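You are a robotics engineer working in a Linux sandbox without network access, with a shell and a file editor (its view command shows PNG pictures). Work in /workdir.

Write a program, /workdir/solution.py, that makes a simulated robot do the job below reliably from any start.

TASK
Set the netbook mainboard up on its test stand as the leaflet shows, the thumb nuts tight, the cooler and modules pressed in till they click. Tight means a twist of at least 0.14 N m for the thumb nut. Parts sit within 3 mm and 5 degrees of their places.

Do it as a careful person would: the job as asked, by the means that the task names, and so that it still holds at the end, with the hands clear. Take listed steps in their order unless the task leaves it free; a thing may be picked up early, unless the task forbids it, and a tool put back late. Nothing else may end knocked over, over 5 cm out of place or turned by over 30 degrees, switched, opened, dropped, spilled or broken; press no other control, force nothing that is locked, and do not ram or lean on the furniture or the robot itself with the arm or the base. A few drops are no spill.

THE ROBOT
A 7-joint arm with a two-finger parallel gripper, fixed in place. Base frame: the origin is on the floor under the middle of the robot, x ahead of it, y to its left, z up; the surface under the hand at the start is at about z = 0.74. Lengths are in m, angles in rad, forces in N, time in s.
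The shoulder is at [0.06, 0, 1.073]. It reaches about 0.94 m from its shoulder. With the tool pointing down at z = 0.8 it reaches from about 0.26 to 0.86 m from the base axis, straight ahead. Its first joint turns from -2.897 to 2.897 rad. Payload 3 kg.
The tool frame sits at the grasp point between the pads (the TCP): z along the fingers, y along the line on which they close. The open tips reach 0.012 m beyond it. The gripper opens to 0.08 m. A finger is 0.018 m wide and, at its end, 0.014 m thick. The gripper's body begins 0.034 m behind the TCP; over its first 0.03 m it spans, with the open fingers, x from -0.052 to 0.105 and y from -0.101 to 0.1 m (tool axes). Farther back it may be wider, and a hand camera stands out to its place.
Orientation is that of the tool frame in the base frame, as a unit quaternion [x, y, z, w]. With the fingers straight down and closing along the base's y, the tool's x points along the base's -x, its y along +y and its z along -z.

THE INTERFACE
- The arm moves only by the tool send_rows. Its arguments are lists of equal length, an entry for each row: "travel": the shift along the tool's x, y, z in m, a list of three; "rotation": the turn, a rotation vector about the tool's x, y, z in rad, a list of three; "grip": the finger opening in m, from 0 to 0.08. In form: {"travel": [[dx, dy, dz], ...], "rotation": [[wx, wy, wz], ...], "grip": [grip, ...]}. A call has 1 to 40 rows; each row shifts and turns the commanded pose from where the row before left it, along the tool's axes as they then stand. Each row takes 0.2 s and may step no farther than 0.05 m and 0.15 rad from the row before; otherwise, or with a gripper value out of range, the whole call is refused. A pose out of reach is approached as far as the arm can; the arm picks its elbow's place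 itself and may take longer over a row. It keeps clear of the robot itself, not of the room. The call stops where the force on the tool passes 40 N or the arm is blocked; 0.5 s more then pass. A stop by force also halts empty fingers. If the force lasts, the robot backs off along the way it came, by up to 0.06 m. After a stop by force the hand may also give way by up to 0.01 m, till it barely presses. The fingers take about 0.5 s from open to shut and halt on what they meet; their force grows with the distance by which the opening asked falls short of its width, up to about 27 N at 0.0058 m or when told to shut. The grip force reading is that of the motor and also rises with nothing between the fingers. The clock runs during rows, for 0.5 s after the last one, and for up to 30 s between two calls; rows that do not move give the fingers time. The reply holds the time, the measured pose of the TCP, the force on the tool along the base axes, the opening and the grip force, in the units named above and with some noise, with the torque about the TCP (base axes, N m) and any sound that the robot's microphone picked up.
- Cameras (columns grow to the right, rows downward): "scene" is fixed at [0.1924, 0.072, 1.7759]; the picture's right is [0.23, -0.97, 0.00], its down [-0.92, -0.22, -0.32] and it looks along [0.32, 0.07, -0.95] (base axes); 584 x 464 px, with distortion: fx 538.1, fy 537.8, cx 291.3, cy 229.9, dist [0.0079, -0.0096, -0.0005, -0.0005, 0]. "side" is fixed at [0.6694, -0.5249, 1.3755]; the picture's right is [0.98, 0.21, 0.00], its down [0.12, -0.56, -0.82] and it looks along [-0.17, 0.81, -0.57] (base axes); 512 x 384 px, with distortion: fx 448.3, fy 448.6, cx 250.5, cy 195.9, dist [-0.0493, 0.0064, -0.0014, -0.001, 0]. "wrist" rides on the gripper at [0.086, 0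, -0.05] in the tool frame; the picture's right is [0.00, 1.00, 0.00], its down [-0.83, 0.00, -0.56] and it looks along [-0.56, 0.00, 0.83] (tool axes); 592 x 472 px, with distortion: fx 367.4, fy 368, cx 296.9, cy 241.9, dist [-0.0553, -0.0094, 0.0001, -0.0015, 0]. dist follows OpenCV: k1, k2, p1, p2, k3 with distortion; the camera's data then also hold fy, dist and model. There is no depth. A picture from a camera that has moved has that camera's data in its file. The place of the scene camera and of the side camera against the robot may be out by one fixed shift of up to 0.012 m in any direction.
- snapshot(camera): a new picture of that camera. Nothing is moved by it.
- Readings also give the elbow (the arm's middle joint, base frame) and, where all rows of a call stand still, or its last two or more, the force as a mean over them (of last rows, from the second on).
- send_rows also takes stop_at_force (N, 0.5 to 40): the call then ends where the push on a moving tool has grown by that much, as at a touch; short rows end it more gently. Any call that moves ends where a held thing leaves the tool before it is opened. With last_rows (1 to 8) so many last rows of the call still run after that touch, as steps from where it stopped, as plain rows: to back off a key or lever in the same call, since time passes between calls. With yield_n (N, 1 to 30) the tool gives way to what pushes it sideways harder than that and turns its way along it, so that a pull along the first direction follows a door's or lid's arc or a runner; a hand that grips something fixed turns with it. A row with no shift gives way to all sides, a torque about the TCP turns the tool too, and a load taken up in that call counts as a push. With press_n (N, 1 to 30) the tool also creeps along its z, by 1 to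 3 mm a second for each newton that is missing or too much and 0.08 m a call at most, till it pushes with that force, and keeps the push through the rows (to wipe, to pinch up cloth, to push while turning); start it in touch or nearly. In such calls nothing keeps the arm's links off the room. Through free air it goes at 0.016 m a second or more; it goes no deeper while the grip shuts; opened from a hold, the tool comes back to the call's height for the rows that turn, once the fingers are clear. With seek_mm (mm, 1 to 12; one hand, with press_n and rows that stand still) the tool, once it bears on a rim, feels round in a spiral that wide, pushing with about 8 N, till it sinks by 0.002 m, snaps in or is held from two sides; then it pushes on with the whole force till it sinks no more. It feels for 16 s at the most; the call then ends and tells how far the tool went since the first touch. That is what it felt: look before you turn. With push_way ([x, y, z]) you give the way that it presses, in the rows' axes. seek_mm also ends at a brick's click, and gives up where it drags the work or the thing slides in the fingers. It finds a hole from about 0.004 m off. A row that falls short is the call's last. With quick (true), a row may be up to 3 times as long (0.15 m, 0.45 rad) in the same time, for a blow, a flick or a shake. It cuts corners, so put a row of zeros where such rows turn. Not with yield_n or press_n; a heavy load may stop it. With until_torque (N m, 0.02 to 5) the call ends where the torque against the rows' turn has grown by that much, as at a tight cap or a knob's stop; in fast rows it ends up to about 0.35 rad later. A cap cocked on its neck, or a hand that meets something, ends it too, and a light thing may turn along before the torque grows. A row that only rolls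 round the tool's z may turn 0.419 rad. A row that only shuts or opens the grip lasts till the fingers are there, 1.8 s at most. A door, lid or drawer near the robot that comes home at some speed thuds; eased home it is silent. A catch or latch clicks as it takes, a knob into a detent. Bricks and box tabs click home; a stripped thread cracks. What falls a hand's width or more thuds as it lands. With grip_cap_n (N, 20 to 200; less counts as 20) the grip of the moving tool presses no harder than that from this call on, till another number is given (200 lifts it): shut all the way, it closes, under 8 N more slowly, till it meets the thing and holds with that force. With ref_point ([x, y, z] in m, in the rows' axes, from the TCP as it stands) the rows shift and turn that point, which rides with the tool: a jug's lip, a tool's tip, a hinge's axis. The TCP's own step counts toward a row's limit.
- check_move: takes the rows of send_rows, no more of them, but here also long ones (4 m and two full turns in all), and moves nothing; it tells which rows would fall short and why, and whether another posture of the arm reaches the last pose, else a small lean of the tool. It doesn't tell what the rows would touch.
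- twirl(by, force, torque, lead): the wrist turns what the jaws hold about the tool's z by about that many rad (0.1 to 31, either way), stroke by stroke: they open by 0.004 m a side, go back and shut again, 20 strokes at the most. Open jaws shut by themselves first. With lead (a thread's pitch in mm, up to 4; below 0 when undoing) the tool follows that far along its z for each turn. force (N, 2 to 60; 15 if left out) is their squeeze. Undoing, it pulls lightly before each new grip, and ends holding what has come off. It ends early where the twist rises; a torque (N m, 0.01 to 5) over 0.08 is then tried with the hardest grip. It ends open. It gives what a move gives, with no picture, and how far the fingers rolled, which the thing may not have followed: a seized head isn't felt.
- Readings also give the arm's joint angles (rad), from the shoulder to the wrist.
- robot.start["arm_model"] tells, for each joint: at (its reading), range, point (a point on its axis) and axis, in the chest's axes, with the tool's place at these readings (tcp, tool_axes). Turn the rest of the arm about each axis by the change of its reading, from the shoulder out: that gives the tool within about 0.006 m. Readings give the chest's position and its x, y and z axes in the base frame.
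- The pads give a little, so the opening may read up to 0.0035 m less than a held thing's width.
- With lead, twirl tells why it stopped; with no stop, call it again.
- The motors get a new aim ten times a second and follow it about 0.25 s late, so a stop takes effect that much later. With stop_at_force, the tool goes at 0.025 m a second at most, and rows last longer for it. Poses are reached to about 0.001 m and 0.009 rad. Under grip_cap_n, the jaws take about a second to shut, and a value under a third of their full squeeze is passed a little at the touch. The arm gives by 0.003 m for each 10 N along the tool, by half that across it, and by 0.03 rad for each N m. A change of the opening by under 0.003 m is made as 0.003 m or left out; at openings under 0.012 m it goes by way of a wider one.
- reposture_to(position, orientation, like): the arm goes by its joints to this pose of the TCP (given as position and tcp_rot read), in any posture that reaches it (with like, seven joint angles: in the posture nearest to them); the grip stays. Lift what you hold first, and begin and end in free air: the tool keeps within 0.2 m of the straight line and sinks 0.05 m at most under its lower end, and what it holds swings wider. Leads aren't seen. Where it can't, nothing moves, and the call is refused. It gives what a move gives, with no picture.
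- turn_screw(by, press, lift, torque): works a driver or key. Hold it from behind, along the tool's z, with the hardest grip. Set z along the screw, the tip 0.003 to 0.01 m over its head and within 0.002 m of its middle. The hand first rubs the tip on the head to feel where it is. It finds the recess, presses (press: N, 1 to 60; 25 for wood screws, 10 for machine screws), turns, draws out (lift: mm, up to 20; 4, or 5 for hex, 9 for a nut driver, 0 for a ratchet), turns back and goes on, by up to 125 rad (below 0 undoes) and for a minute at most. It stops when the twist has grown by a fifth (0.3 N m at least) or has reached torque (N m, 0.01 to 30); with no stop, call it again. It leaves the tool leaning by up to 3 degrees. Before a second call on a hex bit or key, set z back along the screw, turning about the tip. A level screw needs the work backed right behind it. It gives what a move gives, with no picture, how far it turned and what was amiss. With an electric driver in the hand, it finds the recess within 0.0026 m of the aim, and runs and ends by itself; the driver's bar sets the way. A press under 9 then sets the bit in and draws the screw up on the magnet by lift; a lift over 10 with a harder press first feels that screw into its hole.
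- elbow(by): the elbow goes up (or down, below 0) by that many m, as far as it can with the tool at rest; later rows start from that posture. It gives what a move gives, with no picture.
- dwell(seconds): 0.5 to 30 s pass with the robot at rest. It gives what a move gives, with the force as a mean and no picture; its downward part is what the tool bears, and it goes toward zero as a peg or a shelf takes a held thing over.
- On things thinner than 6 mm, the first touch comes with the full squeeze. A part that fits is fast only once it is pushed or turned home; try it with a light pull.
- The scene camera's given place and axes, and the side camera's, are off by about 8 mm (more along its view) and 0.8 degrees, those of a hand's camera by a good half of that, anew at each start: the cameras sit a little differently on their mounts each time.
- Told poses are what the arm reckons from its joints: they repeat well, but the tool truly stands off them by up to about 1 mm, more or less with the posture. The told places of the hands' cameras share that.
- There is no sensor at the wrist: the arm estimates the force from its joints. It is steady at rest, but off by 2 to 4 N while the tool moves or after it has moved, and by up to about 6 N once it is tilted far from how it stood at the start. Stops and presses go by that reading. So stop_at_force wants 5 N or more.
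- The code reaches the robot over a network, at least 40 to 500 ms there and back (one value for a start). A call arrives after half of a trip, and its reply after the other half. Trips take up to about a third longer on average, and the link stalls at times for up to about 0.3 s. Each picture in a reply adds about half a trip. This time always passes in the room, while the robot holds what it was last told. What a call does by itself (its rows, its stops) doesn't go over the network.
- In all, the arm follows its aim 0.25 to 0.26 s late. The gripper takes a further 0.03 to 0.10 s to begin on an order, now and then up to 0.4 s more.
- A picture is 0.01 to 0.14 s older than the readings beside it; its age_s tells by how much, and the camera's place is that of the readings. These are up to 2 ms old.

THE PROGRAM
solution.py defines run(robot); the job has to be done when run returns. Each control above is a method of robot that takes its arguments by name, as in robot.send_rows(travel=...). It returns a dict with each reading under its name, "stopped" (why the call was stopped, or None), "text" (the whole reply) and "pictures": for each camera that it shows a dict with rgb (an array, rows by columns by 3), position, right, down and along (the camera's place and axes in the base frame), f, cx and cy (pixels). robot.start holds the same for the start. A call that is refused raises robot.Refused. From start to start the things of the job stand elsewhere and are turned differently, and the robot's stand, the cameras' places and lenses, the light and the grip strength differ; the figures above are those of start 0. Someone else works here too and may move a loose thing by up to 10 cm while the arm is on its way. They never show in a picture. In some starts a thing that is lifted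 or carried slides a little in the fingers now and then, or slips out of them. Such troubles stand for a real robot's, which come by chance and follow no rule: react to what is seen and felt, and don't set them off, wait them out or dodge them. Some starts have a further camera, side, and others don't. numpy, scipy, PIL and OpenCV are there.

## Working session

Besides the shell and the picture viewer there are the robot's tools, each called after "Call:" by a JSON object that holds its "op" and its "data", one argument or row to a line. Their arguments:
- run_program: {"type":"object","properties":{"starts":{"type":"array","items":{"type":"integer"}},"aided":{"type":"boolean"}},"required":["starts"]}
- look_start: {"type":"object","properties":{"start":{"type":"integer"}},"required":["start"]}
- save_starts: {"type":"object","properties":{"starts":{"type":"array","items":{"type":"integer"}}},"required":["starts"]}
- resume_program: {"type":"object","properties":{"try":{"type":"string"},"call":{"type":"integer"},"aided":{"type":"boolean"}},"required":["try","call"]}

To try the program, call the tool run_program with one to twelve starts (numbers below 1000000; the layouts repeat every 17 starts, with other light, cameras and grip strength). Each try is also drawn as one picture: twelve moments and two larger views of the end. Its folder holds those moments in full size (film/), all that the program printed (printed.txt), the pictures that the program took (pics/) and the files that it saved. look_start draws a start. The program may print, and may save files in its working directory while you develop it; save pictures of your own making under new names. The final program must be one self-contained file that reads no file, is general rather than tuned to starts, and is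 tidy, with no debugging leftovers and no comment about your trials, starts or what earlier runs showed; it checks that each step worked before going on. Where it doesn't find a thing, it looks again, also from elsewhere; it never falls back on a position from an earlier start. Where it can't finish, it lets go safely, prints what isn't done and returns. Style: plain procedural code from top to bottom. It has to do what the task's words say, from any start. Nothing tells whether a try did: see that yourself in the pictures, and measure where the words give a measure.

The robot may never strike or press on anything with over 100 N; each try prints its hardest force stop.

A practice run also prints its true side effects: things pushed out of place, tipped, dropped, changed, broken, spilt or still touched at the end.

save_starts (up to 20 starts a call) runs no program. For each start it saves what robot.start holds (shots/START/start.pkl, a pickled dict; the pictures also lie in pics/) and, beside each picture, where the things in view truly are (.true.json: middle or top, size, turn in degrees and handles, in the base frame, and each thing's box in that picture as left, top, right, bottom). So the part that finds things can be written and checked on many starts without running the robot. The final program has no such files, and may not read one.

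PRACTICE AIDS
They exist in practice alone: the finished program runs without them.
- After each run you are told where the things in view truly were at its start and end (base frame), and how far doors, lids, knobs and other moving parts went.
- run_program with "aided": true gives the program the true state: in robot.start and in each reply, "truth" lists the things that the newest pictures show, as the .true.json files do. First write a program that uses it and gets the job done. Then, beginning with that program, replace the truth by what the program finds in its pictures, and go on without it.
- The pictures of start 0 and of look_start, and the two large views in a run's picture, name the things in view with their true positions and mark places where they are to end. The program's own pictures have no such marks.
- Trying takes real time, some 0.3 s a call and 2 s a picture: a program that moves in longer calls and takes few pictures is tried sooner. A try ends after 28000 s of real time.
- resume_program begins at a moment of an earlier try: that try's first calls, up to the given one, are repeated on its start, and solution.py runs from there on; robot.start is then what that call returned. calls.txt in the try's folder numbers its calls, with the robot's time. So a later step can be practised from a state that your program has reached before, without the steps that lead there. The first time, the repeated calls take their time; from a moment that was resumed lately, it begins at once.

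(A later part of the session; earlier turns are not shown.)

```bash
cd /workdir; cat src/d_stand.py src/e_survey.py src/f_handle.py
```

```text
# ---------------------------------------------------------------- the stand and the camera's mount

SCREWS = np.array([[x, y, 0.0] for x in (-86, 86) for y in (-66, 66)])


def guess_stand(view, around):
    """The dark, colourless patch of a picture that is most like the stand's plate."""
    points = grid(frame(around[0], around[1], TABLE_HEIGHT + 5), 1000, 1000, 4)
    pixels = project(view, points)
    seen = sample(view.free, pixels) > 0.99
    colour = np.log(sample(cv2.blur(view.image, (3, 3)), pixels) + 8)
    green = colour @ [-0.5, 1, -0.5]
    colour -= np.median(colour[seen & (green >= np.percentile(green[seen], 75))], axis=0)
    plate = np.clip(-4 * colour.mean(2), 0, 1) * np.clip(colour @ [7, -14, 7], 0, 1)
    _, cell, turn = best_rectangle(np.where(seen, plate, 0.4).astype(np.float32), 4, 189, 149)
    return frame(*points[cell][:2], TABLE_HEIGHT + PLATE_HEIGHT, turn)


def find_screws(view, stand, reach):
    """Pairs of a screw of the stand and its pixel."""
    y, x = np.mgrid[-28:29, -28:29] * 0.2
    ring = cv2.GaussianBlur(((np.hypot(x, y) < 4.1) & (np.hypot(x, y) > 1.3)).astype(np.float32), (0, 0), 2.5)
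    found = []
    for screw in SCREWS:
        points = grid(stand @ frame(*screw), 2 * reach + 12, 2 * reach + 12, 0.2)
        pixels = project(view, points)
        scores = cv2.matchTemplate(sample(view.image.mean(2), pixels), ring, cv2.TM_CCOEFF_NORMED)
        scores *= cv2.erode(sample(view.free, pixels), np.ones((45, 45)))[28:-28, 28:-28]
        if scores.max() > 0.75:
            found.append((screw, pixels[28:-28, 28:-28][np.unravel_index(scores.argmax(), scores.shape)]))
    return found


def adjust(views, reach):
    """Fits the stand's pose and the camera's seat on its mount to the screws; gives their errors in pixels."""
    seen = [(view, screw, pixel) for view in views for screw, pixel in find_screws(view, job.stand, reach)]
    level = TABLE_HEIGHT + PLATE_HEIGHT

    def errors(values):
        job.eye, job.stand = offset(values[:6]), frame(*values[6:])
        for view in views:
            view.pose = view.told @ job.eye
        misses = [project(view, apply(job.stand, screw)) - pixel for view, screw, pixel in seen]
        return np.concatenate(misses + [values[:6] / [20, 20, 20, 0.04, 0.04, 0.04], [(values[8] - level) / 2]])

    start = np.r_[difference(np.eye(4), job.eye), job.stand[:3, 3], heading(job.stand)]
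    scale = [1, 1, 1, 0.005, 0.005, 0.005, 1, 1, 1, 0.005]
    for spread in (3.0, 0.4):
        start = least_squares(errors, start, x_scale=scale, loss="cauchy", f_scale=spread).x
    return norm(errors(start)[:2 * len(seen)].reshape(-1, 2), axis=1)


def find_stand():
    scene = make_view(job.robot.start["pictures"]["scene"])
    vantages = [guess_stand(scene, (550, 150))[:3, 3]]
    vantages += [SHOULDER + [520 * np.cos(a), 520 * np.sin(a), 0] for a in (0.6, 0.0, 1.2, -0.6, -1.2)]
    for point in vantages:
        for _ in range(2):
            radius = np.clip(norm((point - SHOULDER)[:2]) - 100, 360, 700)
            yaw = bearing(point)
            travel(hand_pose(SHOULDER + [radius * np.cos(yaw), radius * np.sin(yaw), -20], yaw))
            view = look()
            job.stand, job.eye = guess_stand(view, point), np.eye(4)
            point = job.stand[:3, 3]
            if (adjust([view], 12) < 1.5).sum() >= 3:
                lettering = [sample(view.image, project(view, grid(job.stand @ frame(y=y), 100, 8, 1))).mean()
                             for y in (-64, 64)]
                job.stand = job.stand @ frame(yaw=pi * (lettering[1] > lettering[0]))
                return view
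    raise Trouble("the test stand was not found")


def calibrate(first_view):
    """Looks at the stand's screws from all round and at several heights and leans."""
    views = [first_view]
    middle = job.stand[:3, 3]
    spins = [wrap(heading(job.stand) + k * pi / 2 - bearing(middle), 0.785) for k in range(4)]
    for yaw in np.clip(sorted(spins), -1.75, 3.3) + bearing(middle):
        ahead = np.array([np.cos(yaw), np.sin(yaw), 0])
        sideways = abs(np.cos(yaw - heading(job.stand))) > 0.7
        for height, back, tilt in ((165, 25, 0.0), (115, 15, 0.0), (130, 50, 0.3), (110, 15, -0.4)):
            pose = hand_pose(middle + height * UP - back * ahead, yaw, tilt)
            if comfort(pose) > 0.05 and not (tilt and sideways):
                travel(pose)
                views.append(look())
        adjust(views, 14)
    misses = adjust(views, 3)
    if (misses < 1.0).sum() < 16:
        raise Trouble("the hand's camera could not be calibrated on the stand")
    job.table = job.stand[2, 3] - PLATE_HEIGHT
    job.things = [new_thing("stand", job.stand, fixed=True)]
    job.board = job.stand @ frame(0, 5, 14)
    log('stand', job.stand[:3, 3], np.degrees(heading(job.stand)).round(2), (difference(np.eye(4), job.eye) * [1, 1, 1, 1e3, 1e3, 1e3]).round(1), len(views), len(misses), np.median(misses).round(2), misses.max().round(1))  # dbg


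# ---------------------------------------------------------------- finding the loose things

SURVEY_STEP = 2.0
# For each thing: the colour that marks it, the size of that patch, its level, the turns to try, and how many there are.
LOOSE = {
    "leaflet": ("paper", 420, 80, 0, (0, pi), 1),
    "board": ("blue", 156, 108, 24, (0, pi), 1),
    "rack": ("dark", 92, 170, 0, (0, pi), 1),
    "heat sink": ("warm", 42, 42, 0, SQUARE[:2], 1),
    "fan": ("dark", 42, 42, 0, (0, pi / 8, pi / 4, -pi / 8), 1),
    "nut": ("warm", 19, 19, 0, (0,), 4),
    "spacer": ("white", 12, 12, 0, (0,), 4),
}


def survey_views(turn):
    views = []
    for x, y in ((0, 110), (-260, 110), (-260, -130), (0, -130), (260, -130), (260, 110)):
        target = apply(job.stand, (x, y, 0))
        yaws = heading(job.stand) + pi / 2 + turn + np.array([0, 0.5, -0.5, 1, -1, 1.5, -1.5, 2, -2, 3])
        poses = [hand_pose(target + [-85 * np.cos(yaw), -85 * np.sin(yaw), 285 if turn else 262], yaw) for yaw in yaws]
        pose = max(poses, key=lambda pose: min(comfort(pose), 0.15))
        if comfort(pose) > 0:
            travel(pose)
            views.append(look())
    return views


def colour_maps(views, points):
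    """A plan of the table from above, split into the colours of the things. Also gives the table's extent."""
    total, weights = 0, 1e-9
    for view in views:
        pixels = project(view, points)
        weight = (sample(view.free, pixels) * unit(view.pose[:3, 3] - points)[..., 2] ** 10)[..., None]
        total, weights = total + weight * sample(cv2.blur(view.image, (2, 2)), pixels), weights + weight
    colour = np.log(total / weights + 6)
    green = np.minimum(colour[..., 1] - colour[..., 0], colour[..., 1] - colour[..., 2])
    colour -= np.median(colour[green > np.percentile(green, 70)], axis=0)
    red, blue, light = colour[..., 0] - colour[..., 1], colour[..., 2] - colour[..., 1], colour.mean(2)

    bare = cv2.erode((cv2.blur(np.hypot(red, blue), (3, 3)) < 0.08).astype(np.uint8), np.ones((7, 7)))
    labels = cv2.connectedComponents(bare)[1]
    large = np.flatnonzero(np.bincount(labels.ravel())[1:] > 1500) + 1
    table = np.zeros_like(bare)
    cv2.fillConvexPoly(table, cv2.convexHull(cv2.findNonZero(np.isin(labels, large).astype(np.uint8))), 1)

    def above(values, low, span):
        return np.clip((values - low) / span, 0, 1)

    warm, cold = above(red - blue, 0.2, 0.25), above(blue - red, 0.25, 0.25)
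    grey = above(red + blue, 0.05, 0.12) * (1 - warm)
    maps = {"warm": warm, "blue": cold, "dark": above(-light, 0.35, 0.3) * (1 - cold) * (1 - warm),
            "white": grey * above(light, -0.1, 0.3), "paper": np.maximum(grey, cold)}
    return {name: (values * cv2.dilate(table, np.ones((13, 13)))).astype(np.float32)
            for name, values in maps.items()}, table


def racked_shape(name):
    return [np.maximum(piece, [-99, -99, 6]) for piece in SHAPES[name]]


def slot_pose(rack, x, y):
    return rack @ frame(x, y + 0.5, 4, roll=0.05)


def full_shape(name):
    """The rack is told from its reverse by what still stands in it."""
    if name != "rack":
        return SHAPES[name]
    return SHAPES[name] + [apply(slot_pose(np.eye(4), x, y), piece) for item, x, y in job.racked
                           for piece in racked_shape(item)]


def survey(views):
    """Finds everything that is not yet fitted."""
    points = grid(job.stand @ frame(0, 10, -2), 840, 600, SURVEY_STEP)
    maps, table = colour_maps(views, points)
    job.bare = points[cv2.erode(table, np.ones((31, 31)), borderValue=0) > 0]
    job.things = [thing for thing in job.things if thing.fixed or thing.strayed]

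    def strike_out(pose, width, depth):
        x, y, _ = np.moveaxis(apply(inv(pose), points), -1, 0)
        for values in maps.values():
            values[(abs(x) < width / 2) & (abs(y) < depth / 2)] = 0

    strike_out(job.stand, 197, 157)
    for thing in job.things:
        if thing.name == "rest":
            strike_out(thing.pose, 110, 70)
        if thing.strayed:
            strike_out(thing.pose, *bounds(thing.name)[1][:2] + 16)
    for name, (colour, width, depth, level, turns, count) in LOOSE.items():
        wanted = count - sum(thing.name == name for thing in job.things)
        for _ in range(wanted + 2):
            if wanted == 0:
                break
            match, cell, turn = best_rectangle(maps[colour], SURVEY_STEP, width, depth)
            if match < 0.2:
                break
            guesses = [frame(*points[cell][:2], job.table + level, heading(job.stand) + turn + extra) for extra in turns]
            pose, fit = max((locate(views, full_shape(name), guess, 14, 0 if len(turns) == 1 else 0.2 if width < 50 else 0.06)
                             for guess in guesses), key=lambda result: result[1])
            log(' ', name, apply(inv(job.stand), pose[:3, 3]).round(0), np.degrees(wrap(heading(pose) - heading(job.stand))).round(), 'match %.2f fit %.2f' % (match, fit))  # dbg
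            if fit < 0.2:
                maps[colour][max(cell[0] - 8, 0):cell[0] + 8, max(cell[1] - 8, 0):cell[1] + 8] = 0
                continue
            wanted -= 1
            job.things.append(new_thing(name, pose))
            learn_colours(job.things[-1], views if name in GRIPS else [])
            if name == "leaflet":
                strike_out(pose @ frame(y=150), 450, 390)
            else:
                strike_out(pose, width + 16, depth + 16)
            if name == "rack":
                job.things += [new_thing(slot[0], slot_pose(pose, *slot[1:]), slot=slot) for slot in job.racked]


# ---------------------------------------------------------------- picking up and setting down

def merit(pose, width, margins, points):
    """How well the hand fits at a pose and on the way down to it (below 0: not at all), and the opening for it."""
    ease = min(comfort(pose), comfort(shifted(pose, 60 * UP)))
    if ease < 0:
        return ease, 0
    points = points[norm(points - pose[:3, 3], axis=1) < 330]
    room, opening = max((min(clearance(pose, width + 2 * margin, points), 2 * margin), width + 2 * margin)
                        for margin in margins)
    return min(ease / 0.12, room / 5, 1) * (1 + 0.005 * min(room, 12) + 0.1 * min(ease, 0.4)), min(opening, 80)


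def best_seat(thing, hold, seats):
    """Of the seats that look alike, the one where the hand fits best."""
    points = obstacles(without=thing)
    rated = [(merit(seat @ inv(hold), GRIPS[thing.name][0], (3,), points)[0]
              - 0.03 * abs(stance(seat @ inv(hold))[6] - stance(thing.pose @ inv(hold))[6]), seat) for seat in seats]
    return max(rated, key=lambda pair: pair[0])


def plan_grasp(thing, seats):
    """The grasp, relative to the thing, its opening, and whether it serves to seat the thing without a regrasp."""
    width, centre, yaws = GRIPS[thing.name]
    points = obstacles(without=thing)
    margins = (3.3,) if thing.name == "board" else (6, 3)
    grasps = []
    for tilt in (0, -0.1, 0.1, -0.2, 0.2, -0.3, 0.3, -0.4, -0.5, -0.6, -0.7, -0.8):
        height = 15 if tilt and thing.name == "nut" else centre[2]
        height += 12.2 * (np.cos(tilt) - 1) + 9 * abs(np.sin(tilt))
        for yaw in yaws:
            grasp = hand_pose((centre[0], centre[1], height), yaw, tilt)
            value, opening = merit(thing.pose @ grasp, width, margins, points)
            if value > 0:
                spin = stance(thing.pose @ grasp)[6]
                grasps.append((value - abs(tilt) - 0.01 * abs(spin), tilt, grasp, opening))
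        if sum(entry[0] > 1 for entry in grasps) > 3:
            break
    plans = []
    for value, tilt, grasp, opening in sorted(grasps, key=lambda entry: -entry[0])[:10]:
        fits = best_seat(thing, inv(grasp), seats)[0]
        direct = fits > 0 and abs(tilt) <= (0 if thing.name == "nut" else 0.41)
        if direct or thing.slot is None:
            plans.append((value + 0.3 * fits * direct, grasp, opening, direct))
    if not plans:
        raise Trouble(f"there is no room to grasp the {thing.name}")
    return max(plans, key=lambda plan: plan[0])[1:]


def sight(thing, view):
    """Finds the thing again in a close picture; tells whether it is there."""
    if thing.slot is None:
        pose, fit = locate([view], SHAPES[thing.name], thing.pose, 10, 0 if GRIPS[thing.name][2] is ROUND else 0.15)
        log('  sight', thing.name, difference(thing.pose, pose) * [1, 1, 1, 57, 57, 57], 'fit %.2f' % fit)  # dbg
        if fit > 0.22:
            thing.pose = pose
        return fit > 0.22
    rack = next(other for other in job.things if other.name == "rack")
    pose, fit = locate([view], full_shape("rack"), rack.pose, 6, 0.04)
    log('  sight', thing.name, difference(rack.pose, pose) * [1, 1, 1, 57, 57, 57], 'fit %.2f' % fit)  # dbg
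    if fit > 0.18:
        rack.pose = pose
        for other in job.things:
            if other.slot is not None:
                other.pose = slot_pose(pose, *other.slot[1:])
    return fit > 0.18


def descend(goal, step=4.0, force=8):
    """Goes to a pose below, stopping at a touch; tells whether it got there."""
    return move(goal, step, stop_at_force=force)


def reach_for(thing, goal):
    move(goal @ frame(z=-45), 10)
    if not descend(goal) and norm(difference(goal, job.tool)[:3]) > 2.5:
        raise Trouble(f"the hand was blocked on its way to the {thing.name}")


def take_hold(thing, point, axis):
    """Shuts the fingers on a thing and lifts it clear. They centre its point and line its axis up with theirs."""
    set_fingers(GRIPS[thing.name][0] - 2)
    if not is_holding(thing):
        raise Trouble(f"the fingers missed the {thing.name}")
    hold = inv(job.tool) @ thing.pose
    held_at = apply(hold, point) * [1, 0, 1]
    hold = offset(np.r_[0, 0, 0, np.cross(hold[:3, :3] @ axis, [0, 1, 0])]) @ hold
    job.held, job.hold = thing, shifted(hold, held_at - apply(hold, point))
    log('  gap %.1f' % job.gap, job.reading['finger_force'], held_at)  # dbg
    forget(thing)
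    if thing.slot is not None:
        job.racked.remove(thing.slot)
    if thing.name == "board" and not thing.strayed:
        job.things.append(new_thing("rest", thing.pose, fixed=True))
    thing.slot, thing.strayed = None, True
    move(shifted(job.aim, 10 * UP), 2)


def pick_up(thing, seats):
    """Grasps and lifts a thing that stands the right way up. Tells whether the grasp serves to seat it."""
    for _ in range(3):
        grasp, job.opening, direct = plan_grasp(thing, seats)
        expected = thing.pose
        travel(thing.pose @ grasp @ frame(z=-55))
        views = [look()]
        if not sight(thing, views[0]):
            raise Trouble(f"the {thing.name} is not where it was")
        if norm(difference(expected, thing.pose) * [1, 1, 1, 40, 40, 40]) < 4:
            break
    log('  grasp tilt %.1f spin %.2f open %.0f direct %s' % (np.arcsin(norm(grasp[:2, 2])), stance(thing.pose @ grasp)[6], job.opening, direct), 'q', job.reading["joint angles"])  # dbg
    reach_for(thing, thing.pose @ grasp)
    views.append(look())
    if not is_card(thing):
        pose, fit = refine(views, SHAPES[thing.name], thing.pose, (2, 2, 1, 0, 0, 0.03))
        log('  close', difference(thing.pose, pose) * [1, 1, 1, 57, 57, 57], 'fit %.2f' % fit)  # dbg
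        thing.pose = pose
    learn_colours(thing, views)
    take_hold(thing, GRIPS[thing.name][1], grasp[:3, 1])
    return direct


def measure_hold():
    """Sees how the held part sits in the fingers now."""
    view, shape = look(), SHAPES[job.held.name]
    expected = job.tool @ job.hold
    near, near_fit = refine([view], shape, expected, (0.5, 0.3, 0.5, 0.005, 0.01, 0.01), job.tool)
    far = search([view], shape, expected, (7, 0, 9, 0, 0.3, 0), job.tool)
    far, far_fit = refine([view], shape, far, (2, 0.3, 2, 0.005, 0.05, 0.01), job.tool)
    log('  hold near', difference(job.tool, near @ inv(job.hold)) * [1, 1, 1, 57, 57, 57], '%.2f' % near_fit, 'far', difference(job.tool, far @ inv(job.hold)) * [1, 1, 1, 57, 57, 57], '%.2f' % far_fit, 'call', len(job.robot.log) - 1)  # dbg
    job.hold = inv(job.tool) @ (far if far_fit > max(near_fit + 0.1, 0.3) else near)


def pitch_in_hand():
    """How far the held part's top leans towards the camera while the hand is upright."""
    return np.arctan2(job.hold[0, 2], -job.hold[2, 2])


def height_over(seat):
    return (job.tool @ job.hold)[2, 3] - seat[2, 3]


def bring_over(seats):
    """Carries the held part to above its seat; gives the seat chosen."""
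    seat = best_seat(job.held, job.hold, seats)[1]
    travel(seat @ inv(job.hold))
    measure_hold()
    return seat


def lower(seat, rim):
    """Lowers the held part past the rim of its seat, till it touches; gives the height left."""
    target, bias = seat @ inv(job.hold), np.zeros(3)
    descend(shifted(target, UP * (rim + 7)), 3)
    for height in rim + np.array([5, 3.5, 2, 0.5]):
        bias = np.clip(bias + 0.5 * (target - job.tool)[:3, 3] * [1, 1, 0], -1, 1)
        if not descend(shifted(target, bias + UP * height), 2, 7) or height_over(seat) > height + 2:
            return height_over(seat)
    error = (job.tool - target)[:2, 3]  # dbg
    descend(shifted(target, bias - 1.5 * UP), 1.2, 7)
    log('  lower err', error, 'end', (job.tool - target)[:3, 3], 'F', job.reading["ft_force"], bool(job.reading["stopped"]))  # dbg
    return height_over(seat)


def feel_in(seat):
    """Rubs the held part round on the rim that it bears on, till it sinks in. Tells whether it did so at the seat."""
    send([job.aim] * 2, loaded=True, press_n=8, seek_mm=5, push_way=(-job.tool[2, :3]).tolist())
    job.aim = job.tool
    off = (job.tool @ job.hold - seat)[:3, 3]
    log('  seek', off, job.reading["stopped"], job.reading["ft_force"])  # dbg
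    return "sank" in (job.reading["stopped"] or "") and norm(off[:2]) < 5.5


def let_go():
    """Takes the load off, opens a little and rises; the thing is then taken to be where it was held."""
    thing = job.held
    move(job.tool, loaded=True)
    thing.pose = job.tool @ job.hold
    job.held = None
    job.things.append(thing)
    set_fingers(min(80, GRIPS[thing.name][0] + 7))
    move(shifted(job.aim, 55 * UP), 8)
    return thing


def set_down(tilt):
    """Puts the held thing on a free spot of the table, with the hand at this tilt."""
    spots = job.bare[::23]
    spots = spots[abs(norm((spots - SHOULDER)[:, :2], axis=1) - 550) < 130]
    points = obstacles()
    room = np.array([norm((points[::3] - spot)[:, :2], axis=1).min() for spot in spots])
    costs = norm(spots - job.tool[:3, 3], axis=1) - 8 * np.minimum(room - bounds(job.held.name)[1].max() / 2, 60)
    choices = []
    for index in np.argsort(costs)[:160:4]:
        for spin in (0, pi / 2, -pi / 2, pi):
            pose = raised(hand_pose(spots[index] - 50 * UP, bearing(spots[index]) + spin, tilt), job.table)
            value = min(merit(pose, GRIPS[job.held.name][0], (6,), points)[0], 1)
            choices.append((600 * value - costs[index] - 30 * abs(stance(pose)[6] - stance(job.tool)[6]), pose))
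    pose = max(choices, key=lambda choice: choice[0])[1]
    travel(pose)
    descend(shifted(pose, -1.5 * UP), 1.5, 6)
    log('  set down tilt %.2f' % tilt, job.tool[:3, 3], (job.tool - pose)[2, 3].round(1), job.reading["ft_force"])  # dbg
    return let_go()
```

```bash
cd /workdir; cat src/f_lost.py src/g_steps.py src/z_run.py dev.py
```

```text
# ---------------------------------------------------------------- finding a part that has slipped out

DIRECTIONS = np.array([[np.cos(a), np.sin(a)] for a in np.arange(20) * pi / 10])
CUBE_TURNS = Rotation.create_group("O").as_matrix()


def views_around(point, distance):
    """Pictures of a spot from as many sides as the arm allows."""
    leaflet, views = obstacles(["leaflet"]), []
    for spin in (-1.5, 0.0, 1.5, 3.0):
        poses = [hand_pose(point, bearing(point) + spin + extra, tilt)
                 @ frame(0.56 * distance - 86, 0, 50 - 0.83 * distance)
                 for tilt in (-0.15, 0.1, -0.4, 0.3) for extra in (0, -0.3, 0.3, -0.6, 0.6)]
        poses = [raised(pose, job.table + 80) for pose in poses]
        pose = next((pose for pose in poses if comfort(pose) > 0.05 and clearance(pose, 80, leaflet) > 20), None)
        if pose is not None:
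            travel(pose)
            views.append(look())
    return views


def likeness(view, name):
    """How much each pixel speaks for the part. What is known to stand about is left out."""
    bins, scene = colour_counts(view, 1)
    part = job.colours[name] / job.colours[name].sum()
    known = [apply(thing.pose, piece) for thing in job.things if thing.name != "rest"
             for piece in SHAPES[thing.name][thing.name in ("stand", "board", "rack"):]]
    share = part / (part + 3 * scene / scene.sum() + 1e-5)
    return (share[bins] * view.free * (1 - cover(view, known, 1))).astype(np.float32)


def likely_places(name, views, around, reach, count):
    """The points at which the pictures agree best on a patch of the part's colours."""
    size = np.sqrt(np.prod(np.sort(bounds(name)[1])[1:]))
    points = grid(frame(*around), 2 * reach, 2 * reach, max(2, reach / 120))
    points[..., 2] = ground(points, 1)
    points = np.vstack([points + UP * height for height in (2, 7, 13, 22)])
    votes, counts = 0, 0
    for view in views:
        spread = 0.25 * size * view.focal[0] / norm(view.pose[:3, 3] - around)
        values = likeness(view, name)
        blobs = cv2.GaussianBlur(values, (0, 0), spread) - cv2.GaussianBlur(values, (0, 0), 3 * spread)
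        pixels = project(view, points)
        votes, counts = votes + np.sqrt(np.maximum(sample(blobs, pixels), 0)), counts + sample(view.free, pixels)
    votes, places = votes / (counts + 0.5), []
    for _ in range(count):
        places.append(points[np.unravel_index(votes.argmax(), votes.shape)])
        log('    place', places[-1], votes.max().round(2))  # dbg
        votes[norm((points - places[-1])[..., :2], axis=2) < size + 5] = 0
    return places


def silhouette_scores(views, maps, points, width):
    """For many placings of a part's corners: how well their outlines part its colours from the rest."""
    scores = 0
    for view, values in zip(views, maps):
        step = width * view.focal[0] / norm(view.pose[:3, 3] - points[0, 0])
        pixels = project(view, points).astype(np.float32)
        rim = np.take_along_axis(pixels, (pixels @ DIRECTIONS.T).argmax(1)[..., None], 1)
        sides = np.repeat(np.roll(rim, -1, 1) - rim, 3, 1)
        stops = np.repeat(rim, 3, 1) + sides * np.tile([1 / 6, 1 / 2, 5 / 6], len(DIRECTIONS))[:, None]
        normals, lengths = unit(sides) @ [[0, -1], [1, 0]], norm(sides, axis=2)
        values, edges = (cv2.GaussianBlur(layer, (0, 0), 0.5 * step) for layer in (values, view.edges))
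        contrast = sample(values, stops - step * normals) - sample(values, stops + step * normals)
        scores = scores + ((contrast + 0.7 * edge_strength(edges, stops, normals)) * lengths).sum(1) / lengths.sum(1)
    return scores


def fit_freely(name, views, place):
    """The pose of a part that lies near a place in any way, and how well it fits."""
    shape, (middle, size) = SHAPES[name], bounds(name)
    corners = corners_of(shape) - middle
    corners = corners[ConvexHull(corners, qhull_options="QJ").vertices]
    maps = [likeness(view, name) for view in views]
    chance, radius = np.random.default_rng(0), norm(size) / 2
    turns = Rotation.from_rotvec(chance.uniform(-pi, pi, (480, 1)) * UP).as_matrix() @ np.tile(CUBE_TURNS, (20, 1, 1))
    places = np.tile(place, (len(turns), 1))
    for spread in (0.25, 0.2, 0.15, 0.1, 0.07, 0.05, 0.03, 0.02):
        copies = 4800 // len(turns)
        turns = Rotation.from_rotvec(chance.normal(0, spread, (4800, 3))).as_matrix() @ np.tile(turns, (copies, 1, 1))
        places = np.tile(places, (copies, 1)) + chance.normal(0, 0.6 * spread * radius, (4800, 3))
        points = corners @ turns.transpose(0, 2, 1) + places[:, None]
        scores = silhouette_scores(views, maps, points, 0.6 + 0.5 * spread * radius)
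        best = np.argsort(-scores + np.maximum(job.table - 1 - points[..., 2].min(1), 0))[:120]
        turns, places = turns[best], places[best]
    found = []
    for turn in CUBE_TURNS[abs(abs(CUBE_TURNS) @ size - size).max(1) < 3]:
        pose = offset(np.r_[places[0], Rotation.from_matrix(turns[0] @ turn).as_rotvec()])
        pose = search(views, shape, pose @ frame(*-middle), (2, 2, 2, 0, 0, 0))
        for _ in range(2):
            pose, fit = refine(views, shape, pose, (2, 2, 2, 0.1, 0.1, 0.1), pose @ frame(*middle))
        found.append(((fit - 0.15) * sum(len(outline(view, shape, pose, 3)[0]) for view in views), pose, fit))
    _, pose, fit = max(found, key=lambda entry: entry[0])
    log('    fit', apply(pose, middle), 'lean %.0f fit %.2f sil %.2f' % (57.3 * lean_of(pose), fit, scores.max() / len(views)), sorted([(round(e), round(57.3 * lean_of(q))) for e, q, f in found])[::-1][:8])  # dbg
    return pose, fit


def find_again(thing, reach):
    """Looks for a part that may have fallen: first around its last place, then all over the table."""
    forget(thing)
    set_fingers(80)
    middle, size = bounds(thing.name)
    spot = np.r_[apply(thing.pose, middle)[:2], job.table + 10]
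    for around, reach in ((spot, reach), (spot, 220), (job.stand[:3, 3], 480)):
        distance = 150 + size.max() + reach * (reach > 40)
        views = survey_views(0.4) if reach > 400 else views_around(around, distance)
        for place in likely_places(thing.name, views, around, reach, 1 if reach <= 40 else 3):
            close = views if reach <= 40 else views_around(place, 150 + size.max())
            if len(close) < 2:
                continue
            pose, fit = fit_freely(thing.name, close, likely_places(thing.name, close, place, 16, 1)[0])
            apart = [norm(apply(other.pose, middle) - apply(pose, middle)) for other in job.things
                     if other.name == thing.name]
            if fit > 0.25 and min(apart, default=99) > 6:
                upside_down = thing.name == "spacer" and pose[2, 2] < 0
                thing.pose = pose @ frame(z=12, roll=pi) if upside_down else pose
                job.things.append(thing)
                return
    raise Lost(f"the {thing.name} could not be found again")


# ---------------------------------------------------------------- righting a part that has fallen over

LEAST_TILT, MOST_TILT = -0.85, 0.55


def next_pitch(pitch):
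    """The next rest on the way to upright for a part that lies at this pitch."""
    return 0.0 if abs(pitch) < 2.2 else np.sign(pitch) * pi / 2


def pick_up_fallen(thing):
    """Grasps a lying part with the hand tilted towards its top, so that tilting back will raise it."""
    width, _, yaws = GRIPS[thing.name]
    middle, size = bounds(thing.name)
    point = np.array([0, 0, size[2] - 10]) if is_card(thing) else middle
    centre, plans = apply(thing.pose, point), []
    forget(thing)
    points = obstacles()
    for axis in [frame(yaw=yaw)[:3, 1] for yaw in yaws]:
        across = thing.pose[:3, :3] @ axis
        yaw = np.arctan2(-across[0], across[1])
        top = thing.pose[:3, 2] @ frame(yaw=yaw)[:3, :3]
        pitch = np.arctan2(-top[0], top[2])
        for tilt in np.linspace(LEAST_TILT, MOST_TILT, 11) if abs(across[2]) < 0.5 else ():
            wanted = next_pitch(pitch) - pitch + tilt
            short = abs(pitch - tilt) / 2 if is_card(thing) else max(wanted - MOST_TILT, LEAST_TILT - wanted, 0)
            poses = [hand_pose(centre, yaw, tilt) @ frame(-x, 0, -3) for x in range(-8, 9, 2)]
            tips = np.array([apply(pose, finger_tips(width + 4)) for pose in poses])
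            backs = np.maximum((ground(tips, 1) + 0.3 - tips[..., 2]).max(1) / np.cos(tilt), 0)
            depths = np.minimum(9 - abs(np.arange(-8, 9, 2)), 9.2 - backs)
            best = np.argmax(np.minimum(depths, 4.5) - 0.01 * abs(np.arange(-8, 9, 2)))
            pose = poses[best] @ frame(z=-backs[best])
            value, opening = merit(pose, width, (5, 2.5), points)
            if value > 0:
                value = min(value, 0.6) + 0.1 * min(depths[best], 4) - short - abs(across[2]) - 0.05 * abs(tilt)
                plans.append((value, pose, opening, axis))
    job.things.append(thing)
    if not plans:
        raise Trouble(f"there is no room to grasp the {thing.name}")
    _, pose, job.opening, axis = max(plans, key=lambda plan: plan[0])
    log('  rescue lean %.0f hand' % (57.3 * lean_of(thing.pose)), stance(pose)[3:], apply(inv(pose), centre), job.opening, 'value %.2f' % _)  # dbg
    travel(pose @ frame(z=-45))
    reach_for(thing, pose)
    take_hold(thing, point, axis)


def swing_card():
    raise Lost("cannot swing")


def fetch(thing, seats):
    """Takes a part in a grasp that serves to seat it, setting it down and righting it as often as that needs."""
    for _ in range(6):
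        if lean_of(thing.pose) < (0.4 if is_card(thing) or thing.name == "board" else 0.1):
            if pick_up(thing, seats):
                return
            set_down(-pitch_in_hand())
            continue
        pitch = lean_of(thing.pose)
        pick_up_fallen(thing)
        if is_card(thing):
            return swing_card()
        goal = np.sign(pitch_in_hand()) * next_pitch(pitch)
        set_down(np.clip(goal - pitch_in_hand(), LEAST_TILT, MOST_TILT))
        find_again(thing, 40)
    raise Trouble(f"the {thing.name} could not be righted")


# ---------------------------------------------------------------- the steps of the leaflet

def is_seated(thing, seat):
    pose, fit = refine([look()], SHAPES[thing.name], seat, (1.5, 1.5, 0.7, 0.01, 0.01, 0.01))
    log('  seated', difference(seat, pose) * [1, 1, 1, 57, 57, 57], 'fit %.2f' % fit)  # dbg
    thing.pose = pose
    return fit > 0.2 and norm(difference(seat, pose)[:3]) < 2.5


def slide_on(seats, rim):
    """Lets a spacer or the board down over the studs."""
    seat = bring_over(seats)
    if lower(seat, rim) > 2 and not (feel_in(seat) and height_over(seat) < 5):
        return False
    return is_seated(let_go(), seat)


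def peak_twist(opening):
    """The twist that the wrist reaches while the fingers roll on with this opening."""
    start, twists = job.aim, []
    set_fingers(opening)
    for k in range(1, 15):
        send([start @ frame(yaw=0.11 * k)], loaded=True)
        twists.append(job.reading["ft_torque"][2])
    set_fingers(24)
    move(start)
    log('    twists', ' '.join('%.2f' % t for t in twists))  # dbg
    return np.percentile(twists, 85)


def tighten(seat):
    """Runs the nut down its thread, then turns with the full grip till the twist shows that it is tight."""
    rolled = 0.0
    for _ in range(6):
        note(job.robot.twirl(by=float(np.clip(42 - rolled, 8, 31)), force=15, torque=0.2, lead=0.8))
        job.aim, job.opening = job.tool, 24
        rolled += job.reading["fingers rolled"]
        log('  twirl', (job.tool - seat)[:3, 3], round(rolled, 1), job.gap, job.reading["stopped"], job.reading.get("heard"))  # dbg
        down = job.reading["stopped"] or rolled > 40
        point = (seat[:3, 3] + job.tool[:3, 3]) / 2
        point[2] = seat[2, 3] + 19 + (0 if down else max(0, 40 - rolled) * 0.8 / (2 * pi))
        set_fingers(24)
        send(sweep(job.aim, hand_pose(point, bearing(point) + 0.8)))
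        for _ in range(3 if down else 0):
            twist = peak_twist(0) - peak_twist(24)
            log('  twist %.2f' % twist)  # dbg
            if twist >= 0.14:
                return True
    return False


def screw_on(seats, rim):
    """Sets a nut on its stud and turns it tight."""
    seat = bring_over(seats)
    if lower(seat, rim) > 5.2 and not feel_in(seat):
        return False
    nut, job.held = job.held, None
    nut.pose = seat
    job.things.append(nut)
    tight = tighten(seat)
    move(shifted(job.aim, 55 * UP), 8)
    return is_seated(nut, seat) and tight


def push(travel_left):
    """Pushes down harder and harder, giving way sideways, till there is a click."""
    floor = job.tool[2, 3] - travel_left
    while not job.clicked and job.reading["ft_force"][2] < 32 and job.tool[2, 3] > floor:
        if not move(shifted(job.aim, np.array(job.reading["ft_force"]) * [0.08, 0.08, 0] - 1.2 * UP), loaded=True):
            break
    log('  press %.1f' % (job.tool[2, 3] - floor - travel_left), job.reading["ft_force"], job.clicked)  # dbg


def press_with_tips(thing, seat):
    """Presses on a part that stands in its socket, with the shut fingers."""
    top = hand_pose(apply(seat, (0, 0, bounds(thing.name)[1][2] + 12.2)), heading(job.tool))
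    set_fingers(0)
    move(shifted(top, 12 * UP), 10)
    descend(shifted(top, -UP), 1.2, 7)
    push(5)
    move(shifted(job.tool, 50 * UP), 8)


def press_home(seats, rim):
    """Pushes a part into its socket till it clicks."""
    seat = bring_over(seats)
    job.clicked = False
    for shift in (0, 1.3, -1.3, 2.6, -2.6):
        # The fingers centre the part one way; across that, other places are tried where it meets the rim.
        if lower(shifted(seat, shift * unit(job.tool[:3, 0] * [1, 1, 0])), rim) < 3.5:
            break
        move(shifted(job.tool, 6 * UP), 3)
        measure_hold()
    else:
        return False
    set_fingers(0)
    push(height_over(seat) + 3)
    thing = let_go()
    if not job.clicked:
        press_with_tips(thing, seat)
    is_seated(thing, seat)
    return job.clicked


# Each step: the part, its place on the mounted board, the turns that look alike, the height of the rim
# that it has to pass, and the way to fit it.
STEPS = ([("spacer", frame(x, y, -14), ROUND, 20.4, slide_on) for x, y in STUDS[::-1]]
         + [("board", frame(), (0,), 8.4, slide_on)]
         + [("nut", frame(x, y), ROUND, 6.5, screw_on) for x, y in STUDS[::-1]]
         + [("heat sink", frame(-24, 0, 1.5), (0, pi), 5.5, press_home),
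            ("fan", frame(-24, 0, 18.5), SQUARE, 5, press_home),
            ("memory module", frame(14, 12, 0, pi / 2), (0,), 6, press_home),
            ("memory module", frame(35, 12, 0, pi / 2), (0,), 6, press_home),
            ("drive card", frame(-24, 43), (0,), 6, press_home),
            ("radio card", frame(-24, -43), (0,), 6, press_home),
            ("fault display", frame(24, -44), (0,), 6, press_home),
            ("boot stick", frame(60, 0, 0, pi / 2), (0,), 11, press_home),
            ("clock battery", frame(-66, 0, 0, pi / 2), (0,), 6, press_home)])


def choose_part(name, seat):
    """The part to use next: one that is already in work, else the first in the rack or the nearest."""
    for turn in (0.0, 1.3, -1.3):
        loose = [thing for thing in job.things if thing.name == name and not thing.fixed]
        if loose:
            return min(loose, key=lambda thing: thing.slot[2] if thing.slot
                       else norm((thing.pose - seat)[:2, 3]) - 1000 * thing.strayed)
        survey(survey_views(turn))
    raise Lost(f"no {name} was found")


def fit_part(name, seats, rim, finish):
    """Fetches a part and fits it on its seat, looking for it anew whenever something goes wrong."""
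    for attempt in range(10):
        checkpoint()  # dbg
        try:
            if job.missing is not None:
                find_again(job.missing, 110)
                job.missing = None
            thing = job.held or choose_part(name, seats[0])
            log(name, 't %.0f' % job.reading["t"], 'call', len(job.robot.log))  # dbg
            if job.held is None:
                fetch(thing, seats)
            if finish(seats, rim):
                thing.fixed = True
                return
            print(f"The {name} did not go home.")
            if job.held is None:
                job.missing = thing
            elif not is_card(thing) and attempt % 2:
                set_down(-pitch_in_hand())
        except Slipped as trouble:
            print(f"Trying again: {trouble}.")
            log('  at call', len(job.robot.log) - 1, job.tool[:3, 3])  # dbg
            job.held.pose = job.tool @ job.hold
            job.missing, job.held = job.held, None
        except Trouble as trouble:
            print(f"Trying again: {trouble}.")
            if job.held is None and job.missing is None:
                set_fingers(min(80, job.gap + 6))
                if thing.strayed:
                    job.missing = thing
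                else:
                    survey(survey_views(attempt * 1.3))
    raise Lost(f"the {name} would not go on")


def measure_board():
    """Sees where the board has come to lie, within the play of its holes."""
    views = []
    for turn in (pi / 2, pi):
        travel(hand_pose(job.board[:3, 3] + 90 * UP, heading(job.board) + turn))
        views.append(look())
    pose, fit = refine(views, SHAPES["board"], job.board, (1, 1, 0.3, 0, 0, 0.01))
    log('board', difference(job.board, pose) * [1, 1, 1, 57, 57, 57], fit)  # dbg
    job.board = pose


def assemble():
    if not job.things:  # dbg
      calibrate(find_stand())
      survey(survey_views(0))
    for name, place, turns, rim, finish in STEPS[job.done:]:
        if name == "heat sink":
            measure_board()
        fit_part(name, [job.board @ place @ frame(yaw=turn) for turn in turns], rim, finish)
        job.done += 1


def log(*words):  # dbg
    print(*words)  # dbg


def run(robot):
    job.robot, job.clicked, job.opening, job.eye, job.table = robot, False, 80.0, np.eye(4), TABLE_HEIGHT
    job.things, job.racked, job.colours, job.held, job.missing, job.done = [], list(RACK_SLOTS), {}, None, None, 0
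    note(robot.start)
    job.aim = job.tool
    restore()  # dbg
    try:
        assemble()
        print("The mainboard is set up.")
    except (Trouble, Lost) as trouble:
        print("Not finished:", trouble)
    rise()


# ---- development tail
import pickle as _pk, os as _os, traceback as _tb
np.set_printoptions(precision=1, suppress=True, linewidth=200)
_RESUME = None


def _pack(r):
    r = dict(r)
    if r.get('pictures'):
        r['pictures'] = {c: dict(p, rgb=cv2.imencode('.png', p['rgb'])[1]) for c, p in r['pictures'].items()}
    return r


def _unpack(r):
    r = dict(r)
    if r.get('pictures'):
        r['pictures'] = {c: dict(p, rgb=cv2.imdecode(p['rgb'], 1)) for c, p in r['pictures'].items()}
    return r


class _End(BaseException):
    pass


class _Log:
    def __init__(self, robot, old=None, upto=0):
        self.r, self.old, self.upto = robot, old, upto
        self.start = _unpack(old[0][2]) if old else robot.start
        self.log = [('start', {}, _pack(self.start))]
        self.Refused = robot.Refused if robot else RuntimeError

    def __getattr__(self, name):
        def call(**kw):
            n = len(self.log)
            if self.old and n <= self.upto:
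                if n >= len(self.old) or self.old[n][0] != name:
                    raise _End('replay diverged at call %d' % n)
                self.log.append(self.old[n])
                return _unpack(self.old[n][2])
            if self.r is None:
                raise _End('end of log')
            r = getattr(self.r, name)(**kw)
            self.log.append((name, kw, _pack(r)))
            return r
        return call


_run = run
_print, _lines, _states = print, [], {}


def print(*a):
    _lines.append(' '.join(str(x) for x in a))


def checkpoint():
    import zlib
    _states[len(job.robot.log) - 1 + _BASE] = zlib.compress(_pk.dumps({k: v for k, v in vars(job).items() if k != 'robot'}), 1)


def load_state(run, call):
    import zlib
    vars(job).update(_pk.loads(zlib.decompress(_pk.load(open('/workdir/runs/%s/states.pkl' % run, 'rb'))[call])))


def restore():
    if _RESUME:
        load_state(*_RESUME)


_BASE = _RESUME[1] if _RESUME else 0


def run(robot):
    log = _Log(robot)
    try:
        _run(log)
    except BaseException:
        print(_tb.format_exc()[-900:])
    finally:
        _pk.dump(log.log, open('log.pkl', 'wb'))
        _pk.dump(_states, open('states.pkl', 'wb'))
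        open('out.txt', 'w').write('\n'.join(_lines) + '\n')
        _print('\n'.join([l[:150] for l in _lines if l.startswith(('Try', 'Not', 'The'))][-6:] + [_lines[-1][-200:]]))
```

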